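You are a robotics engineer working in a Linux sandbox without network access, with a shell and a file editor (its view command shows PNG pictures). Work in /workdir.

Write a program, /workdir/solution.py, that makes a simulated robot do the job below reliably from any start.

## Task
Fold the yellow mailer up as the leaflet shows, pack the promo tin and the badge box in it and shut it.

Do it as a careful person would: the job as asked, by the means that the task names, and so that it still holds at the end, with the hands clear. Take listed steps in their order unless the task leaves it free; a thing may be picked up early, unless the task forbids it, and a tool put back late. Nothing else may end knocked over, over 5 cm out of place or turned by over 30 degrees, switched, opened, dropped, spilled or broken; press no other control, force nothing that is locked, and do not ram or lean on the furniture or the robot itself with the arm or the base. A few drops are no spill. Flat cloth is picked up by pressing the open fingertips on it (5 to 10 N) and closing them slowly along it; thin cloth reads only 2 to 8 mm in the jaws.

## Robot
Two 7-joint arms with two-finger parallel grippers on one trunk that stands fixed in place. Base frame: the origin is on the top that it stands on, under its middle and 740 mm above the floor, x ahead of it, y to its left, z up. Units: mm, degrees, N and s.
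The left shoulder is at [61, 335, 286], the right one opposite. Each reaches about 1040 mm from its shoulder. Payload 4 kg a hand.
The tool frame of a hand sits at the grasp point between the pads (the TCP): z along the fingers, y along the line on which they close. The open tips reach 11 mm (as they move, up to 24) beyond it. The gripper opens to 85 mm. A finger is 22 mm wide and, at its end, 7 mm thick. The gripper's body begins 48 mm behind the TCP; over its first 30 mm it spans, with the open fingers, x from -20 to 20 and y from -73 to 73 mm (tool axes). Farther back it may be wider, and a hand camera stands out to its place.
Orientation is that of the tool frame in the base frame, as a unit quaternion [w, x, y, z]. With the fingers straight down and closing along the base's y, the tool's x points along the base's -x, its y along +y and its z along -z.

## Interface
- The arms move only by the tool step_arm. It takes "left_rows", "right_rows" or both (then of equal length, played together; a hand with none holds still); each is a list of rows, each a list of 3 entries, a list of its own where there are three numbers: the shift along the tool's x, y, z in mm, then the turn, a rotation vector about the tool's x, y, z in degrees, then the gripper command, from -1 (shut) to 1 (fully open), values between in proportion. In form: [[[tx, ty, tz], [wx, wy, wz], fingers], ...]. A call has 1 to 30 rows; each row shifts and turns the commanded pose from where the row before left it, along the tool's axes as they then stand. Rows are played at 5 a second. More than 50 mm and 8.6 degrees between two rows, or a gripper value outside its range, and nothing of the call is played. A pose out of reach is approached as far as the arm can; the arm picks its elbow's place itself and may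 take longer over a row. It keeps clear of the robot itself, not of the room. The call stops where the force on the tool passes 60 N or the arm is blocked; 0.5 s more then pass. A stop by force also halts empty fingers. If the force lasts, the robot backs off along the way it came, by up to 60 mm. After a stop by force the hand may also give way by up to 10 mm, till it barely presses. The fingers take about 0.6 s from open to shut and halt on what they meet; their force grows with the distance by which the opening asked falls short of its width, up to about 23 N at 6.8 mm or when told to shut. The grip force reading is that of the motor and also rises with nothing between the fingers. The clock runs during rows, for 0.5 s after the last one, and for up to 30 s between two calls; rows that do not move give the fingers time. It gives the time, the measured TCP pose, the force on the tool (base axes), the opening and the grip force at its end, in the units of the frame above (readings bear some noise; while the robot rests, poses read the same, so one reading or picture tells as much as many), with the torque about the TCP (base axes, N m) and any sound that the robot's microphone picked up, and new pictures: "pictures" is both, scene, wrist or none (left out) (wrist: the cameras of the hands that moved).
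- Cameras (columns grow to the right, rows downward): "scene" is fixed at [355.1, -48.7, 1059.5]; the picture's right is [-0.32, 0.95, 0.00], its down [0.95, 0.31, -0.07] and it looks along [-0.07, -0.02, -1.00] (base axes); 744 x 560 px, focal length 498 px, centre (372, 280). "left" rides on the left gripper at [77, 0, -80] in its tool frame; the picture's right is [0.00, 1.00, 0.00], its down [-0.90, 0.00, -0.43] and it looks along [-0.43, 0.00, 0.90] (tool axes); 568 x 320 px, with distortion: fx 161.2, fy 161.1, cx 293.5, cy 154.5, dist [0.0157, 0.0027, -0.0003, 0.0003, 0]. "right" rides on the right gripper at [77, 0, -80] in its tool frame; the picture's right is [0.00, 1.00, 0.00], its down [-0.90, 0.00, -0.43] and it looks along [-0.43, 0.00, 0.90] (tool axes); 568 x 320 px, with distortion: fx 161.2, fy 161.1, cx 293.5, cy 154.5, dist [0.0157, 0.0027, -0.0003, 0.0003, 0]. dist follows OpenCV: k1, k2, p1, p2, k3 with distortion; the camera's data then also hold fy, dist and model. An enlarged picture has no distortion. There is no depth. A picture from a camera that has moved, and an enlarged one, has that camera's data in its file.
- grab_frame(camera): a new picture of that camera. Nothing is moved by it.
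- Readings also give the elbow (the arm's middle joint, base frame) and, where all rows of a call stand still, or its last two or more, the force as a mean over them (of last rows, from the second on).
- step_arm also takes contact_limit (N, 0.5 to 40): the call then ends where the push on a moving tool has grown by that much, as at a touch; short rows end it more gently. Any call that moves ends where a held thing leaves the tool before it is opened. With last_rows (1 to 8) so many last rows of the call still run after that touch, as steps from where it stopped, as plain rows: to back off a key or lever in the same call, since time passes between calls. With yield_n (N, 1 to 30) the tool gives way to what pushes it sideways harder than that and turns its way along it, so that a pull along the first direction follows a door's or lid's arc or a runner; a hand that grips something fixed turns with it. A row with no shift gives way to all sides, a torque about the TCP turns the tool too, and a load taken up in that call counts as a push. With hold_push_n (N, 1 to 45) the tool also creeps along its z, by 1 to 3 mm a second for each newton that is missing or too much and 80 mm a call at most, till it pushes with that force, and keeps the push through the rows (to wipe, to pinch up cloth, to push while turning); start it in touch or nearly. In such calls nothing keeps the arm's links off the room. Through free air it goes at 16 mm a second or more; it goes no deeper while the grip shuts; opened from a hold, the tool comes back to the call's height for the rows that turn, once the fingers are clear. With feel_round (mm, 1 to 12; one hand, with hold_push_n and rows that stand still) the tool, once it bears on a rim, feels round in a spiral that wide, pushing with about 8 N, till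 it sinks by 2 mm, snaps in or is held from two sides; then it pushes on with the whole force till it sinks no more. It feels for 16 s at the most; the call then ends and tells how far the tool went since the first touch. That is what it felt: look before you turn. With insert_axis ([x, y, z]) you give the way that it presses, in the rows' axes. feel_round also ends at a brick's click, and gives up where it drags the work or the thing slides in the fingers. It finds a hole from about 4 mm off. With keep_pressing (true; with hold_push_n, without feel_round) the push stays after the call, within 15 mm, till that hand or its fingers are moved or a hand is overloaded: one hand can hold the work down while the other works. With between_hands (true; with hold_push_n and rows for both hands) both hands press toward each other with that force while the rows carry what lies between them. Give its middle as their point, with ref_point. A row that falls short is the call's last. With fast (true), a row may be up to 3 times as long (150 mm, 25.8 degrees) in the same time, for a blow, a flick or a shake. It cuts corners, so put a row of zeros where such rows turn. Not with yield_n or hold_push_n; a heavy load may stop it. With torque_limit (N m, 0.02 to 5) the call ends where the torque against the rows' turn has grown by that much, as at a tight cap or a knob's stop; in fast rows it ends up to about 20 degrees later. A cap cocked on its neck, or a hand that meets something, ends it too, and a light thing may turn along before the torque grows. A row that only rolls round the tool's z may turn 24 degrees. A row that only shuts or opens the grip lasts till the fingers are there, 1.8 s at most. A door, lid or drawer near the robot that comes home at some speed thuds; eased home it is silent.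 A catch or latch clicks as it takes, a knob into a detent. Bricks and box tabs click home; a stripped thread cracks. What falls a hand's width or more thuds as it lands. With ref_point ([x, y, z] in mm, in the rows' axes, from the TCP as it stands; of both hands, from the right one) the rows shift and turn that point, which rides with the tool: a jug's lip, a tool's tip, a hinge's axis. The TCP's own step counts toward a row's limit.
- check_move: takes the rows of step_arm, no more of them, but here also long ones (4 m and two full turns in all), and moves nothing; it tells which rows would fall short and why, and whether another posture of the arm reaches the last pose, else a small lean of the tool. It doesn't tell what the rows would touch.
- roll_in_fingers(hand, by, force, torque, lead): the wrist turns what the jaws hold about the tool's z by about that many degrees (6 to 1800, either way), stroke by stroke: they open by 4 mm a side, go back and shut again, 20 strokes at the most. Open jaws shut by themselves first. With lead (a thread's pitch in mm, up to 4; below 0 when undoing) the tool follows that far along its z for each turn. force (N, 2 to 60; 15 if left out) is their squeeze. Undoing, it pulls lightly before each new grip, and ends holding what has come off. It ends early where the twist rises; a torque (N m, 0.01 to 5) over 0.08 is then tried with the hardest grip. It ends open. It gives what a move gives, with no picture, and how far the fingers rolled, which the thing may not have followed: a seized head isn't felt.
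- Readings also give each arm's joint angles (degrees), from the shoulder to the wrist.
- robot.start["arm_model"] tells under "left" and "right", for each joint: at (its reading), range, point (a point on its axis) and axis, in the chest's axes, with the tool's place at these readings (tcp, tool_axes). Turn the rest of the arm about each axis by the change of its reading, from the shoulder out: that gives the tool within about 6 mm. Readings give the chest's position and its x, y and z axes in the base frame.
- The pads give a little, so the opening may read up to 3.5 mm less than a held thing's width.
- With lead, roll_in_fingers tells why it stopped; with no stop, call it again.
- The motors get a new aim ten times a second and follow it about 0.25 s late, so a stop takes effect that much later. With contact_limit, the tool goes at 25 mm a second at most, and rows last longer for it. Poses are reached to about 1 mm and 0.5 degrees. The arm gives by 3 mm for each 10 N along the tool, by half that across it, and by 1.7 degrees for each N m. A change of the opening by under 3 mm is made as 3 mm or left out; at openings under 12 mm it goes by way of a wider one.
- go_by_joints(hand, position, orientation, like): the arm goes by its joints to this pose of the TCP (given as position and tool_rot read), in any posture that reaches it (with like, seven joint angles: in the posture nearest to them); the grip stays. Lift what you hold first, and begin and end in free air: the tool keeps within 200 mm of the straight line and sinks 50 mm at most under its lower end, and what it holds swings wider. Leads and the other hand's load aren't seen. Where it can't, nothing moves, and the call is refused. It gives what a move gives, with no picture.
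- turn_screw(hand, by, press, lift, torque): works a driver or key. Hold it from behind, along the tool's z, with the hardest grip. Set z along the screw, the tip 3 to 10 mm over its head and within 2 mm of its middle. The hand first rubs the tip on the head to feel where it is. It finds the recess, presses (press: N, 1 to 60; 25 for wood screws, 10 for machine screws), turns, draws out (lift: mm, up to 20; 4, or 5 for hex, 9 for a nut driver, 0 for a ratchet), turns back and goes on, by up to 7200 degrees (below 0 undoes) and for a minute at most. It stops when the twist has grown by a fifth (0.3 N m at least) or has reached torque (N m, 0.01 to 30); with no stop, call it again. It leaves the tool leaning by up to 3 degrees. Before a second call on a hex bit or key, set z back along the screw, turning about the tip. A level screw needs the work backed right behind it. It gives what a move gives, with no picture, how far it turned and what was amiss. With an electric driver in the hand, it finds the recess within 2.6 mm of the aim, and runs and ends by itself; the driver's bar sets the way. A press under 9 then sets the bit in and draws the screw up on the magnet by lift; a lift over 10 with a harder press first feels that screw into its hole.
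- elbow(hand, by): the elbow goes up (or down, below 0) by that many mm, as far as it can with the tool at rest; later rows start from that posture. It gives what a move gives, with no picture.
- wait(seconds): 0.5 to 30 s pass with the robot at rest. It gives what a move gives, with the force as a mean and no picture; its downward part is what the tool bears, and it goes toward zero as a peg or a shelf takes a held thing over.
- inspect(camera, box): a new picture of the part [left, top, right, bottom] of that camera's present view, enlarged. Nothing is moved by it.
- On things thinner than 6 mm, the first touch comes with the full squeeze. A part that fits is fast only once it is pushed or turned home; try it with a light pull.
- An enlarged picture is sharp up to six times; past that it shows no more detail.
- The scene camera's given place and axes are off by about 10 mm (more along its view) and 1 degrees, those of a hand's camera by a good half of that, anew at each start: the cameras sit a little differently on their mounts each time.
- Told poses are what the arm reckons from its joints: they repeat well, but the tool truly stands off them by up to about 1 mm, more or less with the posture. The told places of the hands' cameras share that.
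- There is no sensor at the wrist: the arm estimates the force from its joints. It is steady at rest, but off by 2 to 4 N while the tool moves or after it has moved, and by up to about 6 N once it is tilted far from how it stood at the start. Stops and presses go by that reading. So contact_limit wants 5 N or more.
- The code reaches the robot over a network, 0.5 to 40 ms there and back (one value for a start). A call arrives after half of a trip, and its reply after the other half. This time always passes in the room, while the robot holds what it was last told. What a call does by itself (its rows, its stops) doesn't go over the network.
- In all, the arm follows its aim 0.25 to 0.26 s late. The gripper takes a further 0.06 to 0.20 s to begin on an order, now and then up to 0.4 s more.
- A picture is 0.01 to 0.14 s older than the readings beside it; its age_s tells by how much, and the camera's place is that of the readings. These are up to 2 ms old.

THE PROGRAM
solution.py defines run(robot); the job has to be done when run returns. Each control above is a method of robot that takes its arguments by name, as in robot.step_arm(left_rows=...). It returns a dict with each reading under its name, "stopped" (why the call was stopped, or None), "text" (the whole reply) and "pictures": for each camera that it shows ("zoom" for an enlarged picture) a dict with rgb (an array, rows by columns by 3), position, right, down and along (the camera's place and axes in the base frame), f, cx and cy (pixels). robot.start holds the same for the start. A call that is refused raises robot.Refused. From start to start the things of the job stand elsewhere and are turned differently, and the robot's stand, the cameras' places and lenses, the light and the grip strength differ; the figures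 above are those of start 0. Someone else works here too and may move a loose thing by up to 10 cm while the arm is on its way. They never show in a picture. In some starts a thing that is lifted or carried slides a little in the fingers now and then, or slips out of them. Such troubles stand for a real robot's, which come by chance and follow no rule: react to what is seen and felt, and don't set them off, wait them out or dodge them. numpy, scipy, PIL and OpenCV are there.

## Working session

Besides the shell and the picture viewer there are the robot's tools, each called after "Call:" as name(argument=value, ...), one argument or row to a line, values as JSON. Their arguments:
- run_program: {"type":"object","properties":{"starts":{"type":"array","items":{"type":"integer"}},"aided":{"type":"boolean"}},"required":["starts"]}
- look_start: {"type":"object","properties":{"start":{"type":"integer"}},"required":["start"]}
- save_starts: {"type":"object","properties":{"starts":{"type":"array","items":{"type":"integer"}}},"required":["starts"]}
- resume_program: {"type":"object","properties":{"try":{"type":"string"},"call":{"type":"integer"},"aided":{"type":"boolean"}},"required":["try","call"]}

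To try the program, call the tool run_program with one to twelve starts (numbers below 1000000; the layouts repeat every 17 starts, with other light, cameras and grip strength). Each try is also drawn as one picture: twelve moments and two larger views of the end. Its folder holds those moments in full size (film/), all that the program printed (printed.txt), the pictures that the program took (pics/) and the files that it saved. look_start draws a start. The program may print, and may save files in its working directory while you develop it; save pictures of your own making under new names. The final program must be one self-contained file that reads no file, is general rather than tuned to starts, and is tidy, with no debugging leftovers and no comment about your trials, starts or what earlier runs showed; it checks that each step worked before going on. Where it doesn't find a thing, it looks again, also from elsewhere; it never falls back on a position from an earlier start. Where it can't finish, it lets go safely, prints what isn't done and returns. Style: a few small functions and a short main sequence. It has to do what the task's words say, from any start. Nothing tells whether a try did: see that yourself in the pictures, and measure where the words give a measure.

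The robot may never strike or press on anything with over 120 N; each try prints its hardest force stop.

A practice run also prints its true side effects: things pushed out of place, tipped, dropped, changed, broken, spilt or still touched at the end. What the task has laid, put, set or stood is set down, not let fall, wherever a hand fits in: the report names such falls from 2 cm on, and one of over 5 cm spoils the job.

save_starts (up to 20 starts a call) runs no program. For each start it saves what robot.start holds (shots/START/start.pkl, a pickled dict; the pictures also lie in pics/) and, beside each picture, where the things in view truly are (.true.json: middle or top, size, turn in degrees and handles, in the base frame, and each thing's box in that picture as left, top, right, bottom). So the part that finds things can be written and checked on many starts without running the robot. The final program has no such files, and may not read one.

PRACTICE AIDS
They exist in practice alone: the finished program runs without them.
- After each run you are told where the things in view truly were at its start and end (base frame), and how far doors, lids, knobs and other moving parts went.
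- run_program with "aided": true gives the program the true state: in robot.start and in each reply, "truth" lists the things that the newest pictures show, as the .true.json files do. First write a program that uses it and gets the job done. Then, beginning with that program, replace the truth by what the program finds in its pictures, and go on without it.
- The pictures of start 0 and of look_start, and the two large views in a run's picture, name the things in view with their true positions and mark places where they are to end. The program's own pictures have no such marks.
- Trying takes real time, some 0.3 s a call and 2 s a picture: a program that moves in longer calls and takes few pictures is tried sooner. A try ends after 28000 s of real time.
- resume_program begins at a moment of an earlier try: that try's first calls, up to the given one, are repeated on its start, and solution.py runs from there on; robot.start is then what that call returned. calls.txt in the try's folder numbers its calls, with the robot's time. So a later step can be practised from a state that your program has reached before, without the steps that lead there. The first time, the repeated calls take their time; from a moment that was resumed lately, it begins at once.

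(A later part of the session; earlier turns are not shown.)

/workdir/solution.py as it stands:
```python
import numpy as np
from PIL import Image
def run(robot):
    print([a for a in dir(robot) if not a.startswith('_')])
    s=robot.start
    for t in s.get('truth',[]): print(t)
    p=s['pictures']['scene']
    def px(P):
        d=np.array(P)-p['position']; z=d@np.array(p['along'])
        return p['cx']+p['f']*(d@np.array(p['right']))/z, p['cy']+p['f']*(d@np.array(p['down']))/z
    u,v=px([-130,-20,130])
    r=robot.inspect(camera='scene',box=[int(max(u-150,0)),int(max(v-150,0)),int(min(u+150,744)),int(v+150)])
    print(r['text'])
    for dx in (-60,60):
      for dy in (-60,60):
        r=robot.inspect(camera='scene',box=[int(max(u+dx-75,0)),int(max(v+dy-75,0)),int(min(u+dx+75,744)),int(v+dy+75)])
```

Call:
run_program(
  starts=[9,6],
  aided=true,
)

```text
start 9: the program ran to its end; ended at 0 s after 5 calls; force stops 0; side effects: none; picture: runs/002_start9/film.png
truly, at the start (base frame, mm): yellow mailer middle [297.0, -85.0, 2.0], turned 108.0 degrees; promo tin middle [273.0, 237.0, 10.0], turned 92.0 degrees; yellow mailer inside top [293.0, -86.0, 3.0], turned 108.0 degrees; badge box middle [195.0, -328.0, 10.0], turned -4.0 degrees; yellow mailer left inner wall middle [356.0, -270.0, 2.0], turned to 0.0 degrees (shut 90.0, open 0.0); yellow mailer left wall top middle [345.0, -238.0, 2.0], turned to 0.0 degrees (shut 90.0, open 0.0); yellow mailer left front ear middle [417.0, -169.0, 2.0], turned to -0.0 degrees (shut 90.0, open 0.0); yellow mailer left outer wall middle [335.0, -204.0, 2.0], turned to -0.0 degrees (shut 90.0, open 0.0); yellow mailer right front ear middle [347.0, 53.0, 2.0], turned to -0.0 degrees (shut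 90.0, open 0.0); yellow mailer front wall middle [383.0, -58.0, 2.0], turned to 0.0 degrees (shut 90.0, open 0.0); yellow mailer left back ear middle [247.0, -223.0, 2.0], turned to 0.0 degrees (shut 90.0, open 0.0); yellow mailer right outer wall middle [260.0, 34.0, 2.0], turned to -0.0 degrees (shut 90.0, open 0.0); yellow mailer right wall top middle [249.0, 67.0, 2.0], turned to 0.0 degrees (shut 90.0, open 0.0); yellow mailer right inner wall middle [239.0, 100.0, 2.0], turned to 0.0 degrees (shut 90.0, open 0.0); yellow mailer back wall middle [211.0, -112.0, 2.0], turned to -0.0 degrees (shut 90.0, open 0.0); yellow mailer left lid wing middle [157.0, -240.0, 2.0], turned to 0.0 degrees (shut 90.0, open 0.0)
truly, at the end (base frame, mm): yellow mailer middle [297.0, -85.0, 2.0], turned 108.0 degrees; promo tin middle [273.0, 237.0, 10.0], turned 92.0 degrees; yellow mailer inside top [293.0, -86.0, 3.0], turned 108.0 degrees; badge box middle [195.0, -328.0, 10.0], turned -4.0 degrees; yellow mailer left inner wall middle [356.0, -270.0, 2.0], turned to 0.0 degrees (shut 90.0, open 0.0); yellow mailer left wall top middle [345.0, -238.0, 2.0], turned to 0.0 degrees (shut 90.0, open 0.0); yellow mailer left front ear middle [417.0, -169.0, 2.0], turned to -0.0 degrees (shut 90.0, open 0.0); yellow mailer left outer wall middle [335.0, -204.0, 2.0], turned to -0.0 degrees (shut 90.0, open 0.0); yellow mailer right front ear middle [347.0, 53.0, 2.0], turned to -0.0 degrees (shut 90.0, open 0.0); yellow mailer front wall middle [383.0, -58.0, 2.0], turned to 0.0 degrees (shut 90.0, open 0.0); yellow mailer left back ear middle [247.0, -223.0, 2.0], turned to 0.0 degrees (shut 90.0, open 0.0); yellow mailer right outer wall middle [260.0, 34.0, 2.0], turned to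 -0.0 degrees (shut 90.0, open 0.0); yellow mailer right wall top middle [249.0, 67.0, 2.0], turned to 0.0 degrees (shut 90.0, open 0.0); yellow mailer right inner wall middle [239.0, 100.0, 2.0], turned to 0.0 degrees (shut 90.0, open 0.0); yellow mailer back wall middle [211.0, -112.0, 2.0], turned to -0.0 degrees (shut 90.0, open 0.0); yellow mailer left lid wing middle [157.0, -240.0, 2.0], turned to 0.0 degrees (shut 90.0, open 0.0)
truly, parts that move: yellow mailer left inner wall turns from 90 (shut) to 0 (open) degrees: 0 at the start, 0 to 0 on the way, 0 at the end; yellow mailer left wall top turns from 90 (shut) to 0 (open) degrees: 0 at the start, 0 to 0 on the way, 0 at the end; yellow mailer left front ear turns from 90 (shut) to 0 (open) degrees: -0 at the start, -0 to -0 on the way, -0 at the end; yellow mailer left outer wall turns from 90 (shut) to 0 (open) degrees: -0 at the start, -0 to -0 on the way, -0 at the end; yellow mailer right front ear turns from 90 (shut) to 0 (open) degrees: -0 at the start, -0 to -0 on the way, -0 at the end; yellow mailer front wall turns from 90 (shut) to 0 (open) degrees: 0 at the start, 0 to 0 on the way, 0 at the end; yellow mailer left back ear turns from 90 (shut) to 0 (open) degrees: 0 at the start, 0 to 0 on the way, 0 at the end; yellow mailer right outer wall turns from 90 (shut) to 0 (open) degrees: -0 at the start, -0 to -0 on the way, -0 at the end
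p_z': [0.0, 20.0]}
{'name': 'yellow mailer left inner wall', 'centre': [356.0, -270.0, 2.0], 'handles': [[363.0, -292.0, 2.0]], 'moves': 'turns', 'axis': [-0.95, -0.3, 0.0], 'pivot': [346.0, -241.0, 2.0], 'now': 0.0, 'shut_open': [90.0, 0.0]}
{'name': 'yellow mailer left wall top', 'centre': [345.0, -238.0, 2.0], 'moves': 'turns', 'axis': [-0.95, -0.3, 0.0], 'pivot': [344.0, -234.0, 2.0], 'now': 0.0, 'shut_open': [90.0, 0.0]}
{'name': 'yellow mailer left front ear', 'centre': [417.0, -169.0, 2.0], 'handles': [[420.0, -190.0, 2.0]], 'moves': 'turns', 'axis': [-0.95, -0.3, 0.0], 'pivot': [411.0, -143.0, 2.0], 'now': -0.0, 'shut_open': [90.0, 0.0]}
{'name': 'yellow mailer left outer wall', 'centre': [335.0, -204.0, 2.0], 'moves': 'turns', 'axis': [-0.95, -0.3, 0.0], 'pivot': [325.0, -174.0, 2.0], 'now': -0.0, 'shut_open': [90.0, 0.0]}
{'name': 'yellow mailer right front ear', 'centre': [347.0, 53.0, 2.0], 'handles': [[337.0, 71.0, 2.0]], 'moves': 'turns', 'axis': [0.95, 0.3, 0.0], 'pivot': [357.0, 28.0, 2.0], 'now': -0.0, 'shut_open': [90.0, 0.0]}
{'name': 'yellow mailer front wall', 'centre': [383.0, -58.0, 2.0], 'moves': 'turns', 'axis': [0.3, -0.95, 0.0], 'pivot': [354.0, -67.0, 2.0], 'now': 0.0, 'shut_open': [90.0, 0.0]}
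{'name': 'yellow mailer left back ear', 'centre': [247.0, -223.0, 2.0], 'handles': [[257.0, -241.0, 2.0]], 'moves': 'turns', 'axis': [-0.95, -0.3, 0.0], 'pivot': [237.0, -198.0, 2.0], 'now': 0.0, 'shut_open': [90.0, 0.0]}
{'name': 'yellow mailer right outer wall', 'centre': [260.0, 34.0, 2.0], 'moves': 'turns', 'axis': [0.95, 0.3, 0.0], 'pivot': [269.0, 4.0, 2.0], 'now': -0.0, 'shut_open': [90.0, 0.0]}
{'name': 'yellow mailer right wall top', 'centre': [249.0, 67.0, 2.0], 'moves': 'turns', 'axis': [0.95, 0.3, 0.0], 'pivot': [250.0, 64.0, 2.0], 'now': 0.0, 'shut_open': [90.0, 0.0]}
{'name': 'yellow mailer right inner wall', 'centre': [239.0, 100.0, 2.0], 'handles': [[232.0, 122.0, 2.0]], 'moves': 'turns', 'axis': [0.95, 0.3, 0.0], 'pivot': [248.0, 70.0, 2.0], 'now': 0.0, 'shut_open': [90.0, 0.0]}
{'name': 'yellow mailer back wall', 'centre': [211.0, -112.0, 2.0], 'moves': 'turns', 'axis': [-0.3, 0.95, 0.0], 'pivot': [241.0, -103.0, 2.0], 'now': -0.0, 'shut_open': [90.0, 0.0]}
{'name': 'yellow mailer left lid wing', 'centre': [157.0, -240.0, 2.0], 'handles': [[153.0, -265.0, 2.0]], 'moves': 'turns', 'axis': [-0.95, -0.3, 0.0], 'pivot': [152.0, -217.0, 2.0], 'now': 0.0, 'shut_open': [90.0, 0.0]}
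1.87 times; it has an f, cx and cy of its own

start 6: the program ran to its end; ended at 0 s after 5 calls; force stops 0; side effects: none; picture: runs/002_start6/film.png
truly, at the start (base frame, mm): yellow mailer middle [228.0, -3.0, 2.0], turned 60.0 degrees; promo tin middle [242.0, 349.0, 10.0], turned 56.0 degrees; yellow mailer inside top [224.0, -1.0, 3.0], turned 60.0 degrees; badge box middle [252.0, -270.0, 10.0], turned -103.0 degrees; yellow mailer front wall middle [306.0, -47.0, 2.0], turned to 0.0 degrees (shut 90.0, open 0.0); yellow mailer left front ear middle [248.0, -148.0, 2.0], turned to -0.0 degrees (shut 90.0, open 0.0); yellow mailer right inner wall middle [324.0, 166.0, 2.0], turned to 0.0 degrees (shut 90.0, open 0.0); yellow mailer right wall top middle [307.0, 136.0, 2.0], turned to 0.0 degrees (shut 90.0, open 0.0); yellow mailer right front ear middle [363.0, 54.0, 2.0], turned to -0.0 degrees (shut 90.0, open 0.0); yellow mailer right outer wall middle [290.0, 106.0, 2.0], turned to -0.0 degrees (shut 90.0, open 0.0); yellow mailer left outer wall middle [166.0, -111.0, 2.0], turned to -0.0 degrees (shut 90.0, open 0.0); yellow mailer left wall top middle [149.0, -142.0, 2.0], turned to 0.0 degrees (shut 90.0, open 0.0); yellow mailer left inner wall middle [132.0, -171.0, 2.0], turned to 0.0 degrees (shut 90.0, open 0.0); yellow mailer right back ear middle [208.0, 142.0, 2.0], turned to 0.0 degrees (shut 90.0, open 0.0); green patch lead middle [243.0, 440.0, 3.0]; yellow mailer back wall middle [149.0, 42.0, 2.0], turned to -0.0 degrees (shut 90.0, open 0.0)
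truly, at the end (base frame, mm): yellow mailer middle [228.0, -3.0, 2.0], turned 60.0 degrees; promo tin middle [242.0, 349.0, 10.0], turned 56.0 degrees; yellow mailer inside top [224.0, -1.0, 3.0], turned 60.0 degrees; badge box middle [252.0, -270.0, 10.0], turned -103.0 degrees; yellow mailer front wall middle [306.0, -47.0, 2.0], turned to 0.0 degrees (shut 90.0, open 0.0); yellow mailer left front ear middle [248.0, -148.0, 2.0], turned to -0.0 degrees (shut 90.0, open 0.0); yellow mailer right inner wall middle [324.0, 166.0, 2.0], turned to 0.0 degrees (shut 90.0, open 0.0); yellow mailer right wall top middle [307.0, 136.0, 2.0], turned to 0.0 degrees (shut 90.0, open 0.0); yellow mailer right front ear middle [363.0, 54.0, 2.0], turned to -0.0 degrees (shut 90.0, open 0.0); yellow mailer right outer wall middle [290.0, 106.0, 2.0], turned to -0.0 degrees (shut 90.0, open 0.0); yellow mailer left outer wall middle [166.0, -111.0, 2.0], turned to -0.0 degrees (shut 90.0, open 0.0); yellow mailer left wall top middle [149.0, -142.0, 2.0], turned to 0.0 degrees (shut 90.0, open 0.0); yellow mailer left inner wall middle [132.0, -171.0, 2.0], turned to 0.0 degrees (shut 90.0, open 0.0); yellow mailer right back ear middle [208.0, 142.0, 2.0], turned to 0.0 degrees (shut 90.0, open 0.0); green patch lead middle [243.0, 440.0, 3.0]; yellow mailer back wall middle [149.0, 42.0, 2.0], turned to -0.0 degrees (shut 90.0, open 0.0)
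truly, parts that move: yellow mailer front wall turns from 90 (shut) to 0 (open) degrees: 0 at the start, 0 to 0 on the way, 0 at the end; yellow mailer left front ear turns from 90 (shut) to 0 (open) degrees: -0 at the start, -0 to -0 on the way, -0 at the end; yellow mailer right inner wall turns from 90 (shut) to 0 (open) degrees: 0 at the start, 0 to 0 on the way, 0 at the end; yellow mailer right wall top turns from 90 (shut) to 0 (open) degrees: 0 at the start, 0 to 0 on the way, 0 at the end; yellow mailer right front ear turns from 90 (shut) to 0 (open) degrees: -0 at the start, -0 to -0 on the way, -0 at the end; yellow mailer right outer wall turns from 90 (shut) to 0 (open) degrees: -0 at the start, -0 to -0 on the way, -0 at the end; yellow mailer left outer wall turns from 90 (shut) to 0 (open) degrees: -0 at the start, -0 to -0 on the way, -0 at the end; yellow mailer left wall top turns from 90 (shut) to 0 (open) degrees: 0 at the start, 0 to 0 on the way, 0 at the end
[50.0, 64.0, 20.0], 'yaw': -103.0, 'tilt': 0, 'foot_top_z': [0.0, 20.0]}
{'name': 'yellow mailer front wall', 'centre': [306.0, -47.0, 2.0], 'moves': 'turns', 'axis': [-0.5, -0.87, 0.0], 'pivot': [279.0, -32.0, 2.0], 'now': 0.0, 'shut_open': [90.0, 0.0]}
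{'name': 'yellow mailer left front ear', 'centre': [248.0, -148.0, 2.0], 'handles': [[234.0, -164.0, 2.0]], 'moves': 'turns', 'axis': [-0.87, 0.5, 0.0], 'pivot': [263.0, -126.0, 2.0], 'now': -0.0, 'shut_open': [90.0, 0.0]}
{'name': 'yellow mailer right inner wall', 'centre': [324.0, 166.0, 2.0], 'handles': [[336.0, 186.0, 2.0]], 'moves': 'turns', 'axis': [0.87, -0.5, 0.0], 'pivot': [309.0, 139.0, 2.0], 'now': 0.0, 'shut_open': [90.0, 0.0]}
{'name': 'yellow mailer right wall top', 'centre': [307.0, 136.0, 2.0], 'moves': 'turns', 'axis': [0.87, -0.5, 0.0], 'pivot': [305.0, 133.0, 2.0], 'now': 0.0, 'shut_open': [90.0, 0.0]}
{'name': 'yellow mailer right front ear', 'centre': [363.0, 54.0, 2.0], 'handles': [[370.0, 74.0, 2.0]], 'moves': 'turns', 'axis': [0.87, -0.5, 0.0], 'pivot': [352.0, 30.0, 2.0], 'now': -0.0, 'shut_open': [90.0, 0.0]}
{'name': 'yellow mailer right outer wall', 'centre': [290.0, 106.0, 2.0], 'moves': 'turns', 'axis': [0.87, -0.5, 0.0], 'pivot': [274.0, 78.0, 2.0], 'now': -0.0, 'shut_open': [90.0, 0.0]}
{'name': 'yellow mailer left outer wall', 'centre': [166.0, -111.0, 2.0], 'moves': 'turns', 'axis': [-0.87, 0.5, 0.0], 'pivot': [182.0, -84.0, 2.0], 'now': -0.0, 'shut_open': [90.0, 0.0]}
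{'name': 'yellow mailer left wall top', 'centre': [149.0, -142.0, 2.0], 'moves': 'turns', 'axis': [-0.87, 0.5, 0.0], 'pivot': [150.0, -139.0, 2.0], 'now': 0.0, 'shut_open': [90.0, 0.0]}
{'name': 'yellow mailer left inner wall', 'centre': [132.0, -171.0, 2.0], 'handles': [[120.0, -192.0, 2.0]], 'moves': 'turns', 'axis': [-0.87, 0.5, 0.0], 'pivot': [147.0, -144.0, 2.0], 'now': 0.0, 'shut_open': [90.0, 0.0]}
{'name': 'yellow mailer right back ear', 'centre': [208.0, 142.0, 2.0], 'handles': [[222.0, 158.0, 2.0]], 'moves': 'turns', 'axis': [0.87, -0.5, 0.0], 'pivot': [193.0, 121.0, 2.0], 'now': 0.0, 'shut_open': [90.0, 0.0]}
{'name': 'green patch lead', 'centre': [243.0, 440.0, 3.0], 'corners': [[304.0, 425.0, 2.0], [304.0, 455.0, 2.0], [170.0, 461.0, 7.0], [170.0, 419.0, 7.0]], 'top_z': 7.0}
{'name': 'yellow mailer back wall', 'centre': [149.0, 42.0, 2.0], 'moves': 'turns', 'axis': [0.5, 0.87, 0.0], 'pivot': [177.0, 26.0, 2.0], 'now': -0.0, 'shut_open': [90.0, 0.0]}
1.87 times; it has an f, cx and cy of its own
```

```bash
cd /workdir; ls -R runs | head -70; head -c 600 runs/002_start9/printed.txt; cat runs/002_start9/calls.txt
```

```text
runs:
002_start6
002_start9

runs/002_start6:
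calls.txt
film
film.png
pics
printed.txt
solution.py

runs/002_start6/film:
00_0s.png
01_0s.png
02_0s.png
03_0s.png
04_0s.png
05_0s.png
06_0s.png
07_0s.png
08_0s.png
09_0s.png
10_0s.png
11_0s.png

runs/002_start6/pics:
000_left.json
000_left.png
000_right.json
000_right.png
000_scene.json
000_scene.png
001_zoom.json
001_zoom.png
002_zoom.json
002_zoom.png
003_zoom.json
003_zoom.png
004_zoom.json
004_zoom.png
005_zoom.json
005_zoom.png

runs/002_start9:
calls.txt
film
film.png
pics
printed.txt
solution.py

runs/002_start9/film:
00_0s.png
01_0s.png
02_0s.png
03_0s.png
04_0s.png
05_0s.png
06_0s.png
07_0s.png
08_0s.png
09_0s.png
10_0s.png
11_0s.png

runs/002_start9/pics:
000_left.json
000_left.png
000_right.json
['Refused', 'start']
{'name': 'yellow mailer', 'centre': [297.0, -85.0, 2.0], 'size': [186.0, 118.0, 3.0], 'yaw': 108.0, 'tilt': 0, 'foot_top_z': [0.0, 3.0]}
{'name': 'promo tin', 'centre': [273.0, 237.0, 10.0], 'size': [46.0, 96.0, 19.0], 'yaw': 92.0, 'tilt': 0, 'foot_top_z': [0.0, 19.0]}
{'name': 'yellow mailer inside', 'top': [293.0, -86.0, 3.0], 'size': [142.0, 91.0], 'yaw': 108.0}
{'name': 'badge box', 'centre': [195.0, -328.0, 10.0], 'size': [50.0, 64.0, 20.0], 'yaw': -4.0, 'tilt': 0, 'foot_top_z': [0.0, 20.0]}
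{'name': 'yellow mailer left inner wall', 'centre': [356.0, -270.0, 2.0], 'ha1 0.1 s inspect
2 0.1 s inspect
3 0.1 s inspect
4 0.2 s inspect
5 0.2 s inspect
```

View /workdir/runs/002_start9/pics/001_zoom.png

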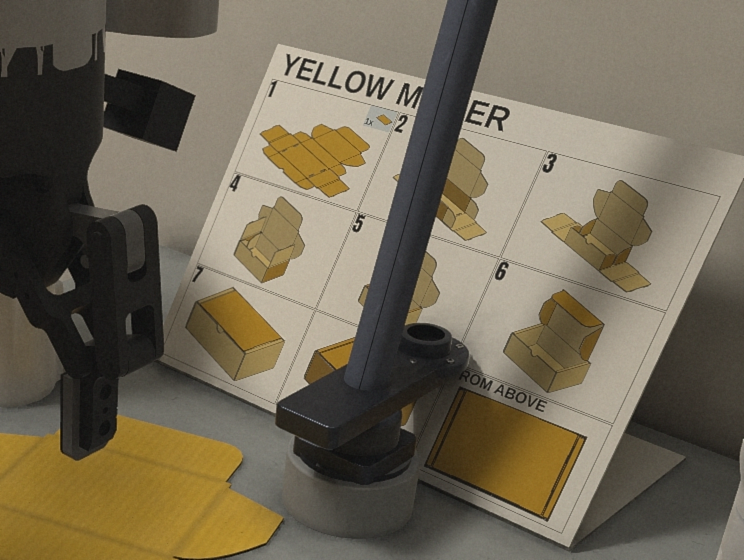

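View /workdir/runs/002_start6/pics/001_zoom.png

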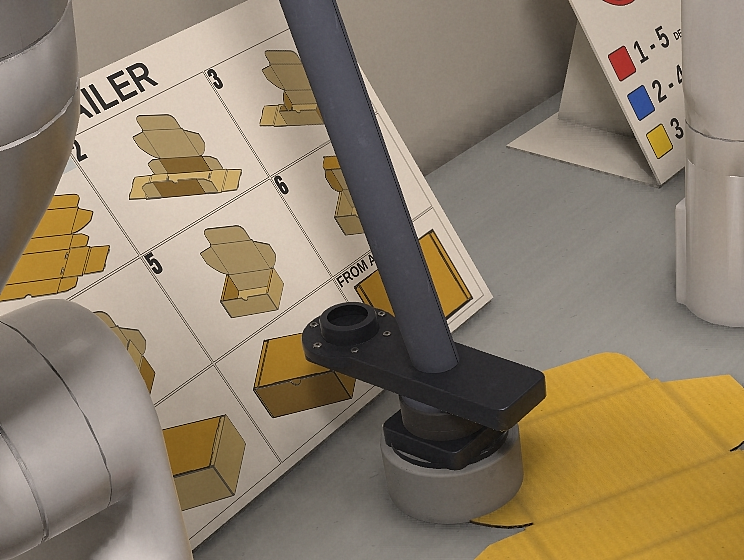

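```bash
cd /workdir; python3 -c "
from PIL import Image
W=Image.new('RGB',(560*4,560*2))
k=0
for r in ['002_start9','002_start6']:
  for i in range(2,6):
    im=Image.open(f'runs/{r}/pics/00{i}_zoom.png'); print(im.size)
    W.paste(im.resize((560,int(560*im.size[1]/im.size[0]))),((k%4)*560,(k//4)*560)); k+=1
W.save('pics/leaf.png')
"
```

```text
(744, 560)
(744, 560)
(744, 560)
(744, 560)
(744, 560)
(744, 560)
(744, 560)
(744, 560)
```

View /workdir/pics/leaf.png

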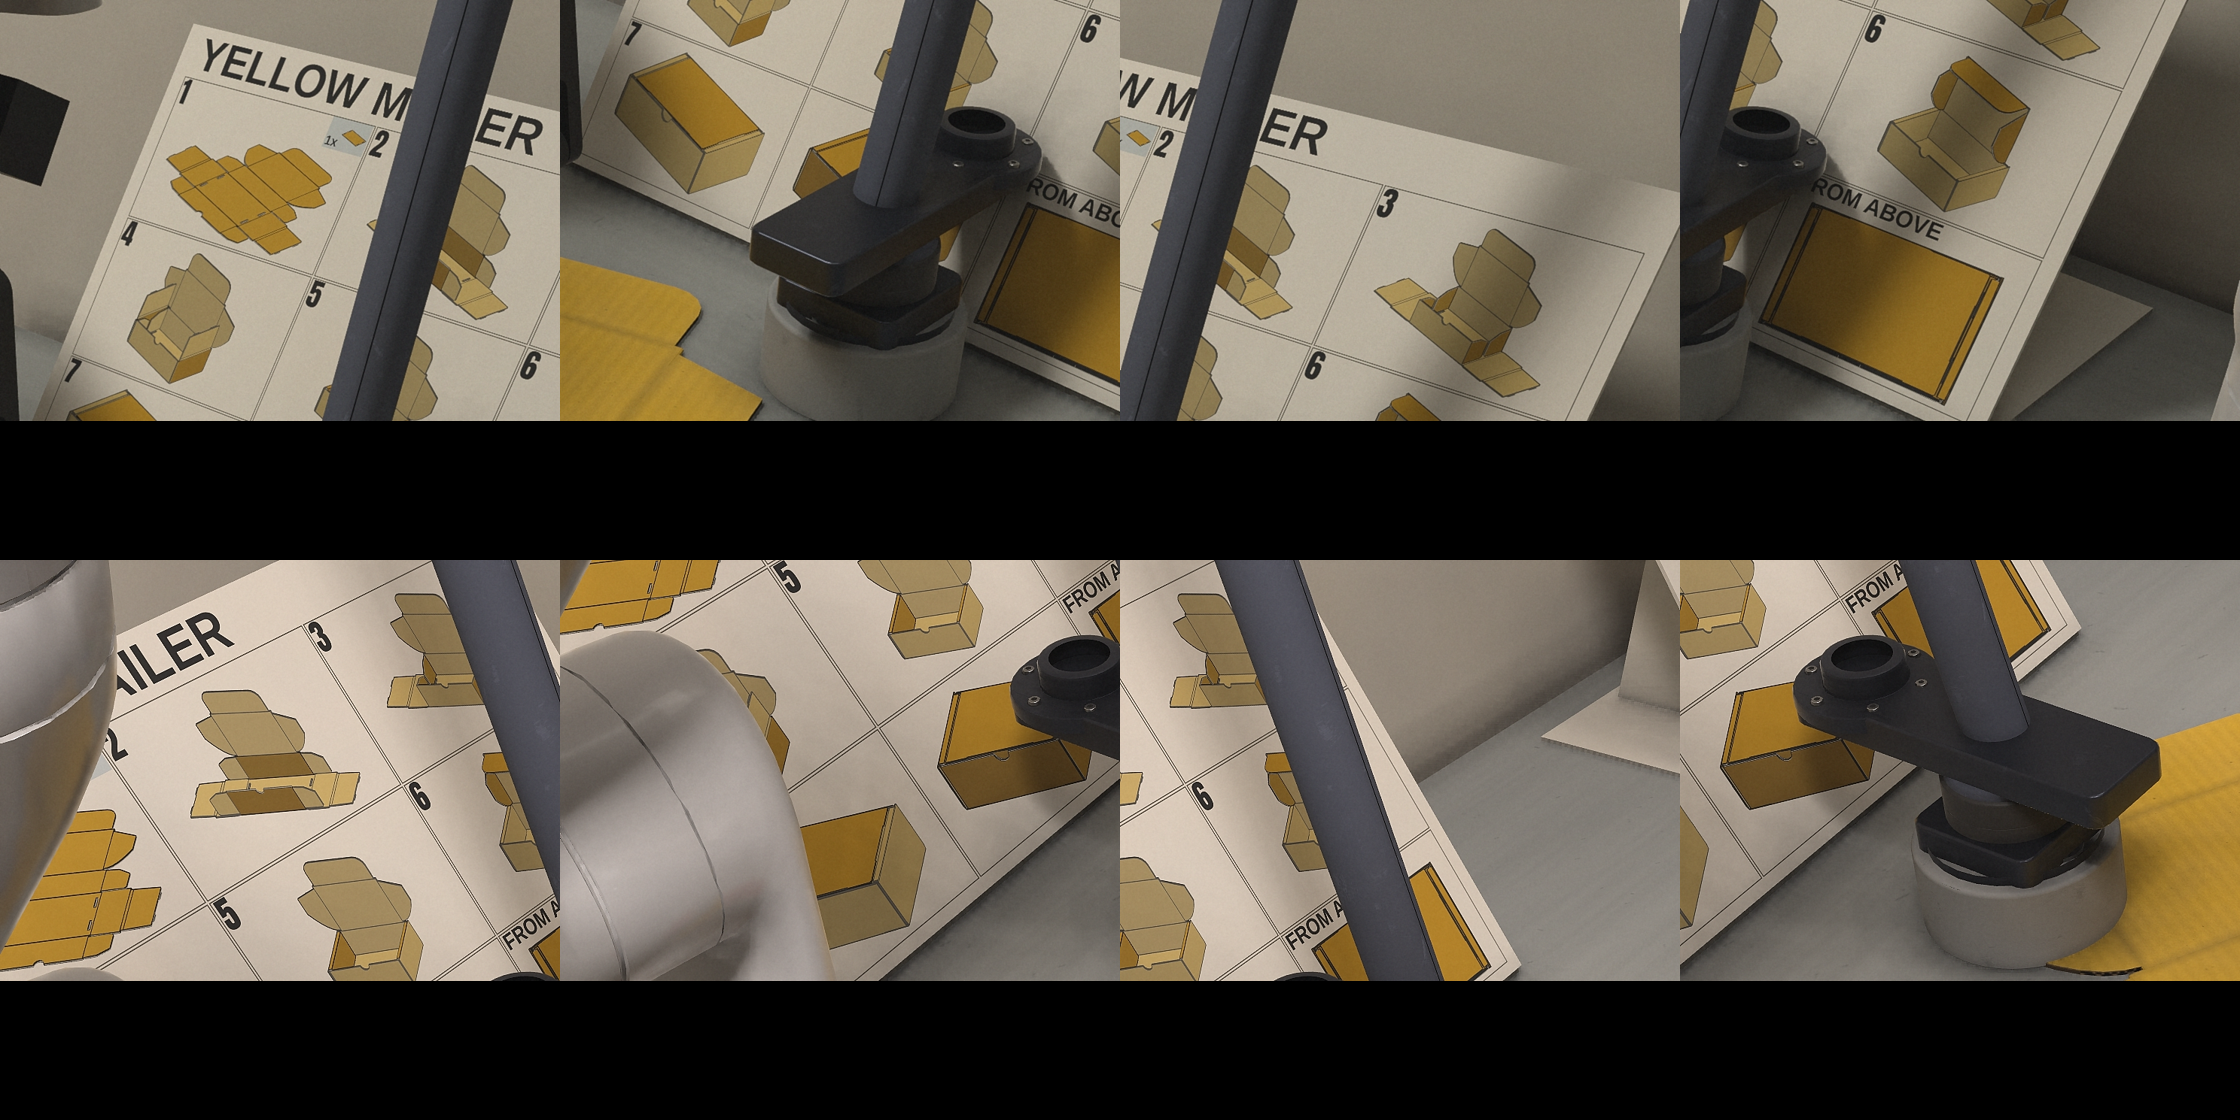

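```bash
cd /workdir; cat > geo.py <<'E'
import json,pickle,numpy as np,collections
from PIL import Image
import cv2
D=collections.defaultdict(list)
def truth(i):
    T={}
    for c in ['scene','left','right']:
        for t in json.load(open(f'shots/{i}/pics/000_{c}.true.json'))['things']: T[t['name']]=t
    return T
def frame(T):
    m=T['yellow mailer']; a=np.radians(m['yaw']-90)
    if 'yellow mailer left inner wall' in T and 'yellow mailer right inner wall' in T:
        d=np.array(T['yellow mailer right inner wall']['centre'])-T['yellow mailer left inner wall']['centre']
        a=np.arctan2(d[1],d[0])-np.pi/2
    R=np.array([[np.cos(a),-np.sin(a),0],[np.sin(a),np.cos(a),0],[0,0,1]])
    return R,np.array(m['centre'][:2]+[0.])
if __name__=='__main__':
  for i in range(17):
    T=truth(i); R,c=frame(T)
    for n,t in T.items():
        if 'mailer' in n:
            for k in ('centre','pivot','top'):
                if k in t: D[n,k].append(R.T@(np.array(t[k])-c))
            if 'handles' in t: D[n,'handle'].append(R.T@(np.array(t['handles'][0])-c))
            if 'axis' in t: D[n,'axis'].append(R.T@np.array(t['axis']))
  for k in sorted(D): print(k[0][14:],k[1],np.mean(D[k],0).round(1),len(D[k]))
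E
python3 geo.py
cat > rect.py <<'E'
from geo import *
import sys
def rect(i,S=2.5):
    T=truth(i); R,c=frame(T)
    s=pickle.load(open(f'shots/{i}/start.pkl','rb')); p=s['pictures']['scene']
    X,Y=np.meshgrid(np.arange(-330,150,1/S),np.arange(-250,250,1/S),indexing='ij')
    P=np.stack([X,Y,X*0+3],-1)@R.T+c
    d=P-p['position']; z=d@p['along']
    u=p['cx']+p['f']*(d@p['right'])/z; v=p['cy']+p['f']*(d@p['down'])/z
    return cv2.remap(p['rgb'],u.astype('f4'),v.astype('f4'),cv2.INTER_CUBIC)
Image.fromarray(rect(4)).save('pics/rect.png')
E
python3 rect.py
```

```text
 centre [0. 0. 2.] 17
back wall axis [0. 1. 0.] 10
back wall centre [-90.6   0.1   2. ] 10
back wall pivot [-58.9  -0.1   2. ] 10
front wall axis [-0. -1.  0.] 17
front wall centre [90.2 -0.1  2. ] 17
front wall pivot [59.   0.1  2. ] 17
inside top [-4.  0.  3.] 17
left back ear axis [-1.  0.  0.] 8
left back ear centre [ -89.1 -116.2    2. ] 8
left back ear handle [ -85.2 -137.     2. ] 8
left back ear pivot [-91.1 -89.8   2. ] 8
left front ear axis [-1.  0.  0.] 17
left front ear centre [  89.1 -116.2    2. ] 17
left front ear handle [  85.1 -136.9    2. ] 17
left front ear pivot [ 91.2 -89.8   2. ] 17
left inner wall axis [-1.  0.  0.] 15
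left inner wall centre [   0. -194.    2.] 15
left inner wall handle [ 2.000e-01 -2.174e+02  2.000e+00] 15
left inner wall pivot [  -0. -163.    2.] 15
left lid wing axis [-1.  0.  0.] 5
left lid wing centre [-180.2 -105.3    2. ] 5
left lid wing handle [-192.3 -128.     2. ] 5
left lid wing pivot [-177.8  -82.     2. ] 5
left outer wall axis [-1.  0.  0.] 14
left outer wall centre [ 1.000e-01 -1.249e+02  2.000e+00] 14
left outer wall pivot [ -0.  -93.2   2. ] 14
left wall top axis [-1.  0.  0.] 14
left wall top centre [-1.000e-01 -1.599e+02  2.000e+00] 14
left wall top pivot [-1.000e-01 -1.563e+02  2.000e+00] 14
lid axis [0. 1. 0.] 1
lid centre [-179.8    1.     2. ] 1
lid pivot [-122.     0.7    2. ] 1
right back ear axis [ 1. -0.  0.] 8
right back ear centre [-89.2 116.2   2. ] 8
right back ear handle [-85.  137.1   2. ] 8
right back ear pivot [-91.2  90.    2. ] 8
right front ear axis [ 1. -0.  0.] 17
right front ear centre [ 89.1 116.2   2. ] 17
right front ear handle [ 85.4 136.9   2. ] 17
right front ear pivot [91.3 89.8  2. ] 17
right inner wall axis [ 1. -0.  0.] 14
right inner wall centre [1.00e-01 1.94e+02 2.00e+00] 14
right inner wall handle [2.000e-01 2.175e+02 2.000e+00] 14
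right inner wall pivot [1.000e-01 1.632e+02 2.000e+00] 14
right lid wing axis [ 1. -0.  0.] 2
right lid wing centre [-180.2  105.5    2. ] 2
right lid wing handle [-191.9  128.7    2. ] 2
right lid wing pivot [-177.7   82.3    2. ] 2
right outer wall axis [ 1. -0.  0.] 16
right outer wall centre [1.00e-01 1.25e+02 2.00e+00] 16
right outer wall pivot [ 0.1 93.4  2. ] 16
right wall top axis [ 1. -0.  0.] 15
right wall top centre [1.000e-01 1.599e+02 2.000e+00] 15
right wall top pivot [  0.  156.2   2. ] 15
```

View /workdir/pics/rect.png

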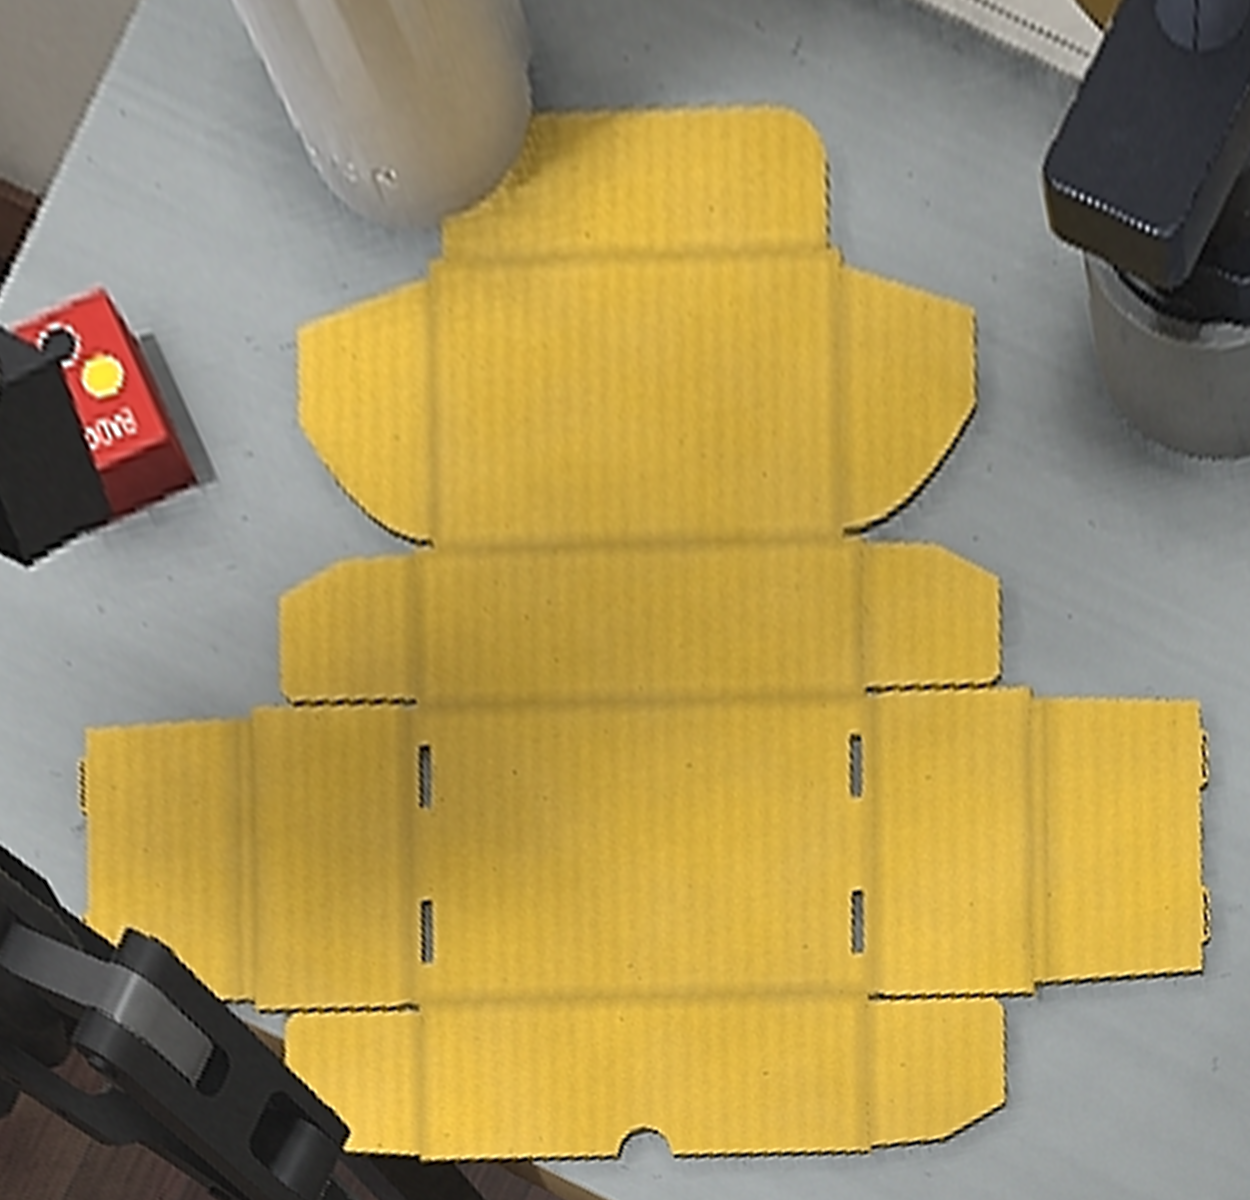

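```bash
cd /workdir
cat > lib.py <<'E'
import numpy as np
from scipy.spatial.transform import Rotation as Rot, Slerp
import json
HANDS=('left','right')
TIP=24.0
LOG=open('log.txt','w')
def log(*a):
    print(*a,file=LOG,flush=True)
def unit(v):
    v=np.array(v,float); return v/np.linalg.norm(v)
def rot(axis,deg): return Rot.from_rotvec(unit(axis)*np.radians(deg)).as_matrix()
def orient(z,y):
    z=unit(z); y=unit(np.array(y,float)-z*np.dot(y,z)); return np.stack([np.cross(y,z),y,z],1)
def qmat(q): return Rot.from_quat([q[1],q[2],q[3],q[0]]).as_matrix()
def mquat(R):
    q=Rot.from_matrix(R).as_quat(); return [float(q[3]),float(q[0]),float(q[1]),float(q[2])]
class Bot:
    def __init__(s,robot):
        s.r=robot; s.last=dict(robot.start); s.cmd={}; s.grip={}
        for h in HANDS:
            s.sync(h); w=s.last[h+'_width']; s.grip[h]=1.0 if w>80 else -1.0 if w<3 else w/42.5-1
        s.T={}; s.note(robot.start)
    def pose(s,h): return np.array(s.last[h+'_position'],float),qmat(s.last[h+'_tool_rot'])
    def force(s,h): return np.array(s.last[h+'_wrist_force'],float)
    def sync(s,h): s.cmd[h]=s.pose(h)
    def note(s,r):
        s.last.update(r)
        s.seen=set()
        for t in r.get('truth',[]):
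            n=t['name'].replace('yellow mailer ',''); s.T[n]=t; s.seen.add(n)
    def angles(s):
        ab=lambda n:''.join(w[0] for w in n.split()) if ' ' in n else n
        return ' '.join(f"{ab(n)}={s.T[n]['now']:.0f}" for n in sorted(s.seen) if 'now' in s.T[n] and abs(s.T[n]['now'])>.5)
    def mframe(s):
        m=s.T['yellow mailer']; a=m['yaw']-90
        return rot([0,0,1],a),np.array(m['centre'][:2]+[0.])
    def rows(s,h,way,step,turn=8.4):
        p,R=s.cmd[h]; g=s.grip[h]; out=[]
        for w in way:
            p1,R1=np.array(w[0],float),w[1]; g=w[2] if len(w)>2 and w[2] is not None else g
            rv=Rot.from_matrix(R.T@R1).as_rotvec(degrees=True)
            n=w[3] if len(w)>3 else 1
            n=max(n,int(np.ceil(np.linalg.norm(p1-p)/step)),int(np.ceil(np.linalg.norm(rv)/turn)))
            out.append((p,R,p1,rv,g,n)); p,R=p1,R1
        return out
    def move(s,left=None,right=None,step=45,tag='',**kw):
        ways={h:w for h,w in (('left',left),('right',right)) if w}
        segs={h:s.rows(h,w,step) for h,w in ways.items()}
        N=max(len(v) for v in segs.values())
        poses={h:[] for h in ways}
        for i in range(N):
            n=max(v[i][5] for v in segs.values() if i<len(v))
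            for h,v in segs.items():
                if i<len(v):
                    p,R,p1,rv,g,_=v[i]
                    for k in range(1,n+1): poses[h].append((p+(p1-p)*k/n,R@Rot.from_rotvec(rv*k/n,degrees=True).as_matrix(),g))
                else: poses[h]+= [poses[h][-1]]*n
        M=len(next(iter(poses.values())))
        for a in range(0,M,30):
            args={}
            for h in ways:
                p,R=s.cmd[h]; rows=[]
                for p1,R1,g in poses[h][a:a+30]:
                    rows.append([(R.T@(p1-p)).tolist(),Rot.from_matrix(R.T@R1).as_rotvec(degrees=True).tolist(),float(g)]); p,R=p1,R1
                args[h+'_rows']=rows; s.cmd[h]=(p,R); s.grip[h]=g
            k=dict(kw)
            if a+30<M: k.pop('pictures',None)
            r=s.r.step_arm(**args,**k); s.note(r)
            if r['stopped'] or 'hold_push_n' in kw:
                for h in ways: s.sync(h)
            extra=[l for l in r['text'].split('\n') if not l.startswith(('t:','left_','right_','chest','truth'))]
            log(tag,'t',r['t'],*[f"{h[0]} err {(s.pose(h)[0]-s.cmd[h][0]).round(1)} p {s.pose(h)[0]} F {s.force(h)} w {s.last[h+'_width']}" for h in ways],r['stopped'] or '',' | '.join(extra)[:300],'::',s.angles())
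            if r['stopped']: break
        return r
E
cat > exp.py <<'E'
def run(robot):
    b=Bot(robot); M,c=b.mframe()
    W=lambda x,y,z:c+M@np.array([x,y,z],float)
    def tip(x,y,z,R,g=-1,n=1): 
        R=M@R; return (W(x,y,z)-R[:,2]*TIP,R,g,n)
    RL=rot([1,0,0],-20)@orient([0,0,-1],[0,1,0])
    RR=orient([0,0,-1],[0,1,0])
    r=b.move(left=[tip(0,40,120,RL),tip(0,40,12,RL)],right=[tip(0,-232,150,RR)],tag='app',pictures='both')
    log(r['text'])
    r=b.move(left=[tip(0,40,-5,RL)],step=2,contact_limit=6,tag='touch')
    log(r['text'])
    r=b.move(left=[(*b.cmd['left'],-1,5)],hold_push_n=12,keep_pressing=True,tag='press')
    log(r['text'])
    b.move(right=[tip(0,-236,8,RR)],tag='app')
    b.move(right=[tip(0,-236,-5,RR)],step=1,contact_limit=5,tag='touch')
    b.move(right=[(*b.cmd['right'],-1,3)],tag='still')
    b.move(right=[(*b.cmd['right'],-1,3)],tag='still')
    b.move(right=[tip(0,-236,0.8,RR)],tag='up')
    for y in (-233,-232,-231,-230,-229.5):
        b.move(right=[tip(0,y,0.8,RR,-1,2)],tag=f'in {y}')
    for a in (5,10,15,20,30,40,50,60):
        y=-93-130*np.cos(np.radians(a))-8+1.5; z=0.8+130*np.sin(np.radians(a))
        b.move(right=[tip(0,y,z,RR)],step=4,tag=f'arc {a}',pictures='scene')
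    b.move(right=[tip(0,y-100,z+20,RR)],tag='away',pictures='scene')
    log(robot.wait(seconds=3)['text'])
    b.move(right=[(*b.cmd['right'],-1,1)],tag='still',pictures='both')
E
cat > mk.sh <<'E'
cat lib.py ${1:-exp.py} > solution.py; python3 -c "import ast;ast.parse(open('solution.py').read())"
E
sh mk.sh
```

```text
(no output)
```

Call:
run_program(
  starts=[12],
  aided=true,
)

```text
start 12: the program ran to its end; ended at 34 s after 24 calls; force stops 0; side effects: mailer is still touched; picture: runs/003_start12/film.png
truly, at the start (base frame, mm): yellow mailer middle [269.0, -74.0, 2.0], turned 109.0 degrees; promo tin middle [254.0, 222.0, 10.0], turned 139.0 degrees; yellow mailer inside top [266.0, -75.0, 3.0], turned 109.0 degrees; badge box middle [270.0, -393.0, 10.0], turned -25.0 degrees; yellow mailer right front ear middle [317.0, 64.0, 2.0], turned to -0.0 degrees (shut 90.0, open 0.0); yellow mailer front wall middle [355.0, -45.0, 2.0], turned to 0.0 degrees (shut 90.0, open 0.0); yellow mailer right outer wall middle [230.0, 44.0, 2.0], turned to -0.0 degrees (shut 90.0, open 0.0); yellow mailer right wall top middle [219.0, 77.0, 2.0], turned to 0.0 degrees (shut 90.0, open 0.0); yellow mailer right inner wall middle [208.0, 110.0, 2.0], turned to 0.0 degrees (shut 90.0, open 0.0); yellow mailer left front ear middle [391.0, -156.0, 2.0], turned to -0.0 degrees (shut 90.0, open 0.0); yellow mailer left inner wall middle [331.0, -258.0, 2.0], turned to 0.0 degrees (shut 90.0, open 0.0); yellow mailer right back ear middle [148.0, 8.0, 2.0], turned to 0.0 degrees (shut 90.0, open 0.0); yellow mailer left wall top middle [320.0, -226.0, 2.0], turned to 0.0 degrees (shut 90.0, open 0.0); yellow mailer back wall middle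 [183.0, -103.0, 2.0], turned to -0.0 degrees (shut 90.0, open 0.0); yellow mailer left outer wall middle [309.0, -193.0, 2.0], turned to -0.0 degrees (shut 90.0, open 0.0); yellow mailer left back ear middle [222.0, -213.0, 2.0], turned to 0.0 degrees (shut 90.0, open 0.0)
truly, at the end (base frame, mm): yellow mailer middle [270.0, -75.0, 2.0], turned 108.0 degrees; promo tin middle [254.0, 222.0, 10.0], turned 139.0 degrees; yellow mailer inside top [266.0, -76.0, 3.0], turned 108.0 degrees; badge box middle [270.0, -393.0, 10.0], turned -25.0 degrees; yellow mailer right outer wall middle [230.0, 44.0, 2.0], turned to 0.0 degrees (shut 90.0, open 0.0); yellow mailer back wall middle [184.0, -104.0, 2.0], turned to 0.0 degrees (shut 90.0, open 0.0); yellow mailer front wall middle [355.0, -46.0, 2.0], turned to 0.0 degrees (shut 90.0, open 0.0); yellow mailer right back ear middle [149.0, 7.0, 2.0], turned to 0.0 degrees (shut 90.0, open 0.0); yellow mailer right wall top middle [219.0, 77.0, 2.0], turned to -0.0 degrees (shut 90.0, open 0.0); yellow mailer right front ear middle [318.0, 63.0, 2.0], turned to 0.0 degrees (shut 90.0, open 0.0); yellow mailer right inner wall middle [208.0, 109.0, 2.0], turned to -0.0 degrees (shut 90.0, open 0.0); yellow mailer left inner wall middle [331.0, -259.0, 2.0], turned to -0.0 degrees (shut 90.0, open 0.0); yellow mailer left outer wall middle [310.0, -194.0, 2.0], turned to 0.1 degrees (shut 90.0, open 0.0); yellow mailer lid middle [100.0, -132.0, 2.0], turned to -0.0 degrees (shut 90.0, open 0.0); yellow mailer left wall top middle [321.0, -227.0, 2.0], turned to -0.1 degrees (shut 90.0, open 0.0); yellow mailer left back ear middle [222.0, -213.0, 2.0], turned to 0.0 degrees (shut 90.0, open 0.0)
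truly, parts that move: yellow mailer right front ear turns from 90 (shut) to 0 (open) degrees: -0 at the start, -0 to -0 on the way, 0 at the end; yellow mailer front wall turns from 90 (shut) to 0 (open) degrees: 0 at the start, 0 to 0 on the way, 0 at the end; yellow mailer right outer wall turns from 90 (shut) to 0 (open) degrees: -0 at the start, -0 to -0 on the way, 0 at the end; yellow mailer right wall top turns from 90 (shut) to 0 (open) degrees: 0 at the start, 0 to 0 on the way, -0 at the end; yellow mailer right inner wall turns from 90 (shut) to 0 (open) degrees: 0 at the start, 0 to 0 on the way, -0 at the end; yellow mailer left front ear turns from 90 (shut) to 0 (open) degrees: -0 at the start, -0 to -0 on the way, -0 at the end; yellow mailer left inner wall turns from 90 (shut) to 0 (open) degrees: 0 at the start, 0 to 5.8 on the way, -0 at the end; yellow mailer right back ear turns from 90 (shut) to 0 (open) degrees: 0 at the start, 0 to 0 on the way, 0 at the end
```

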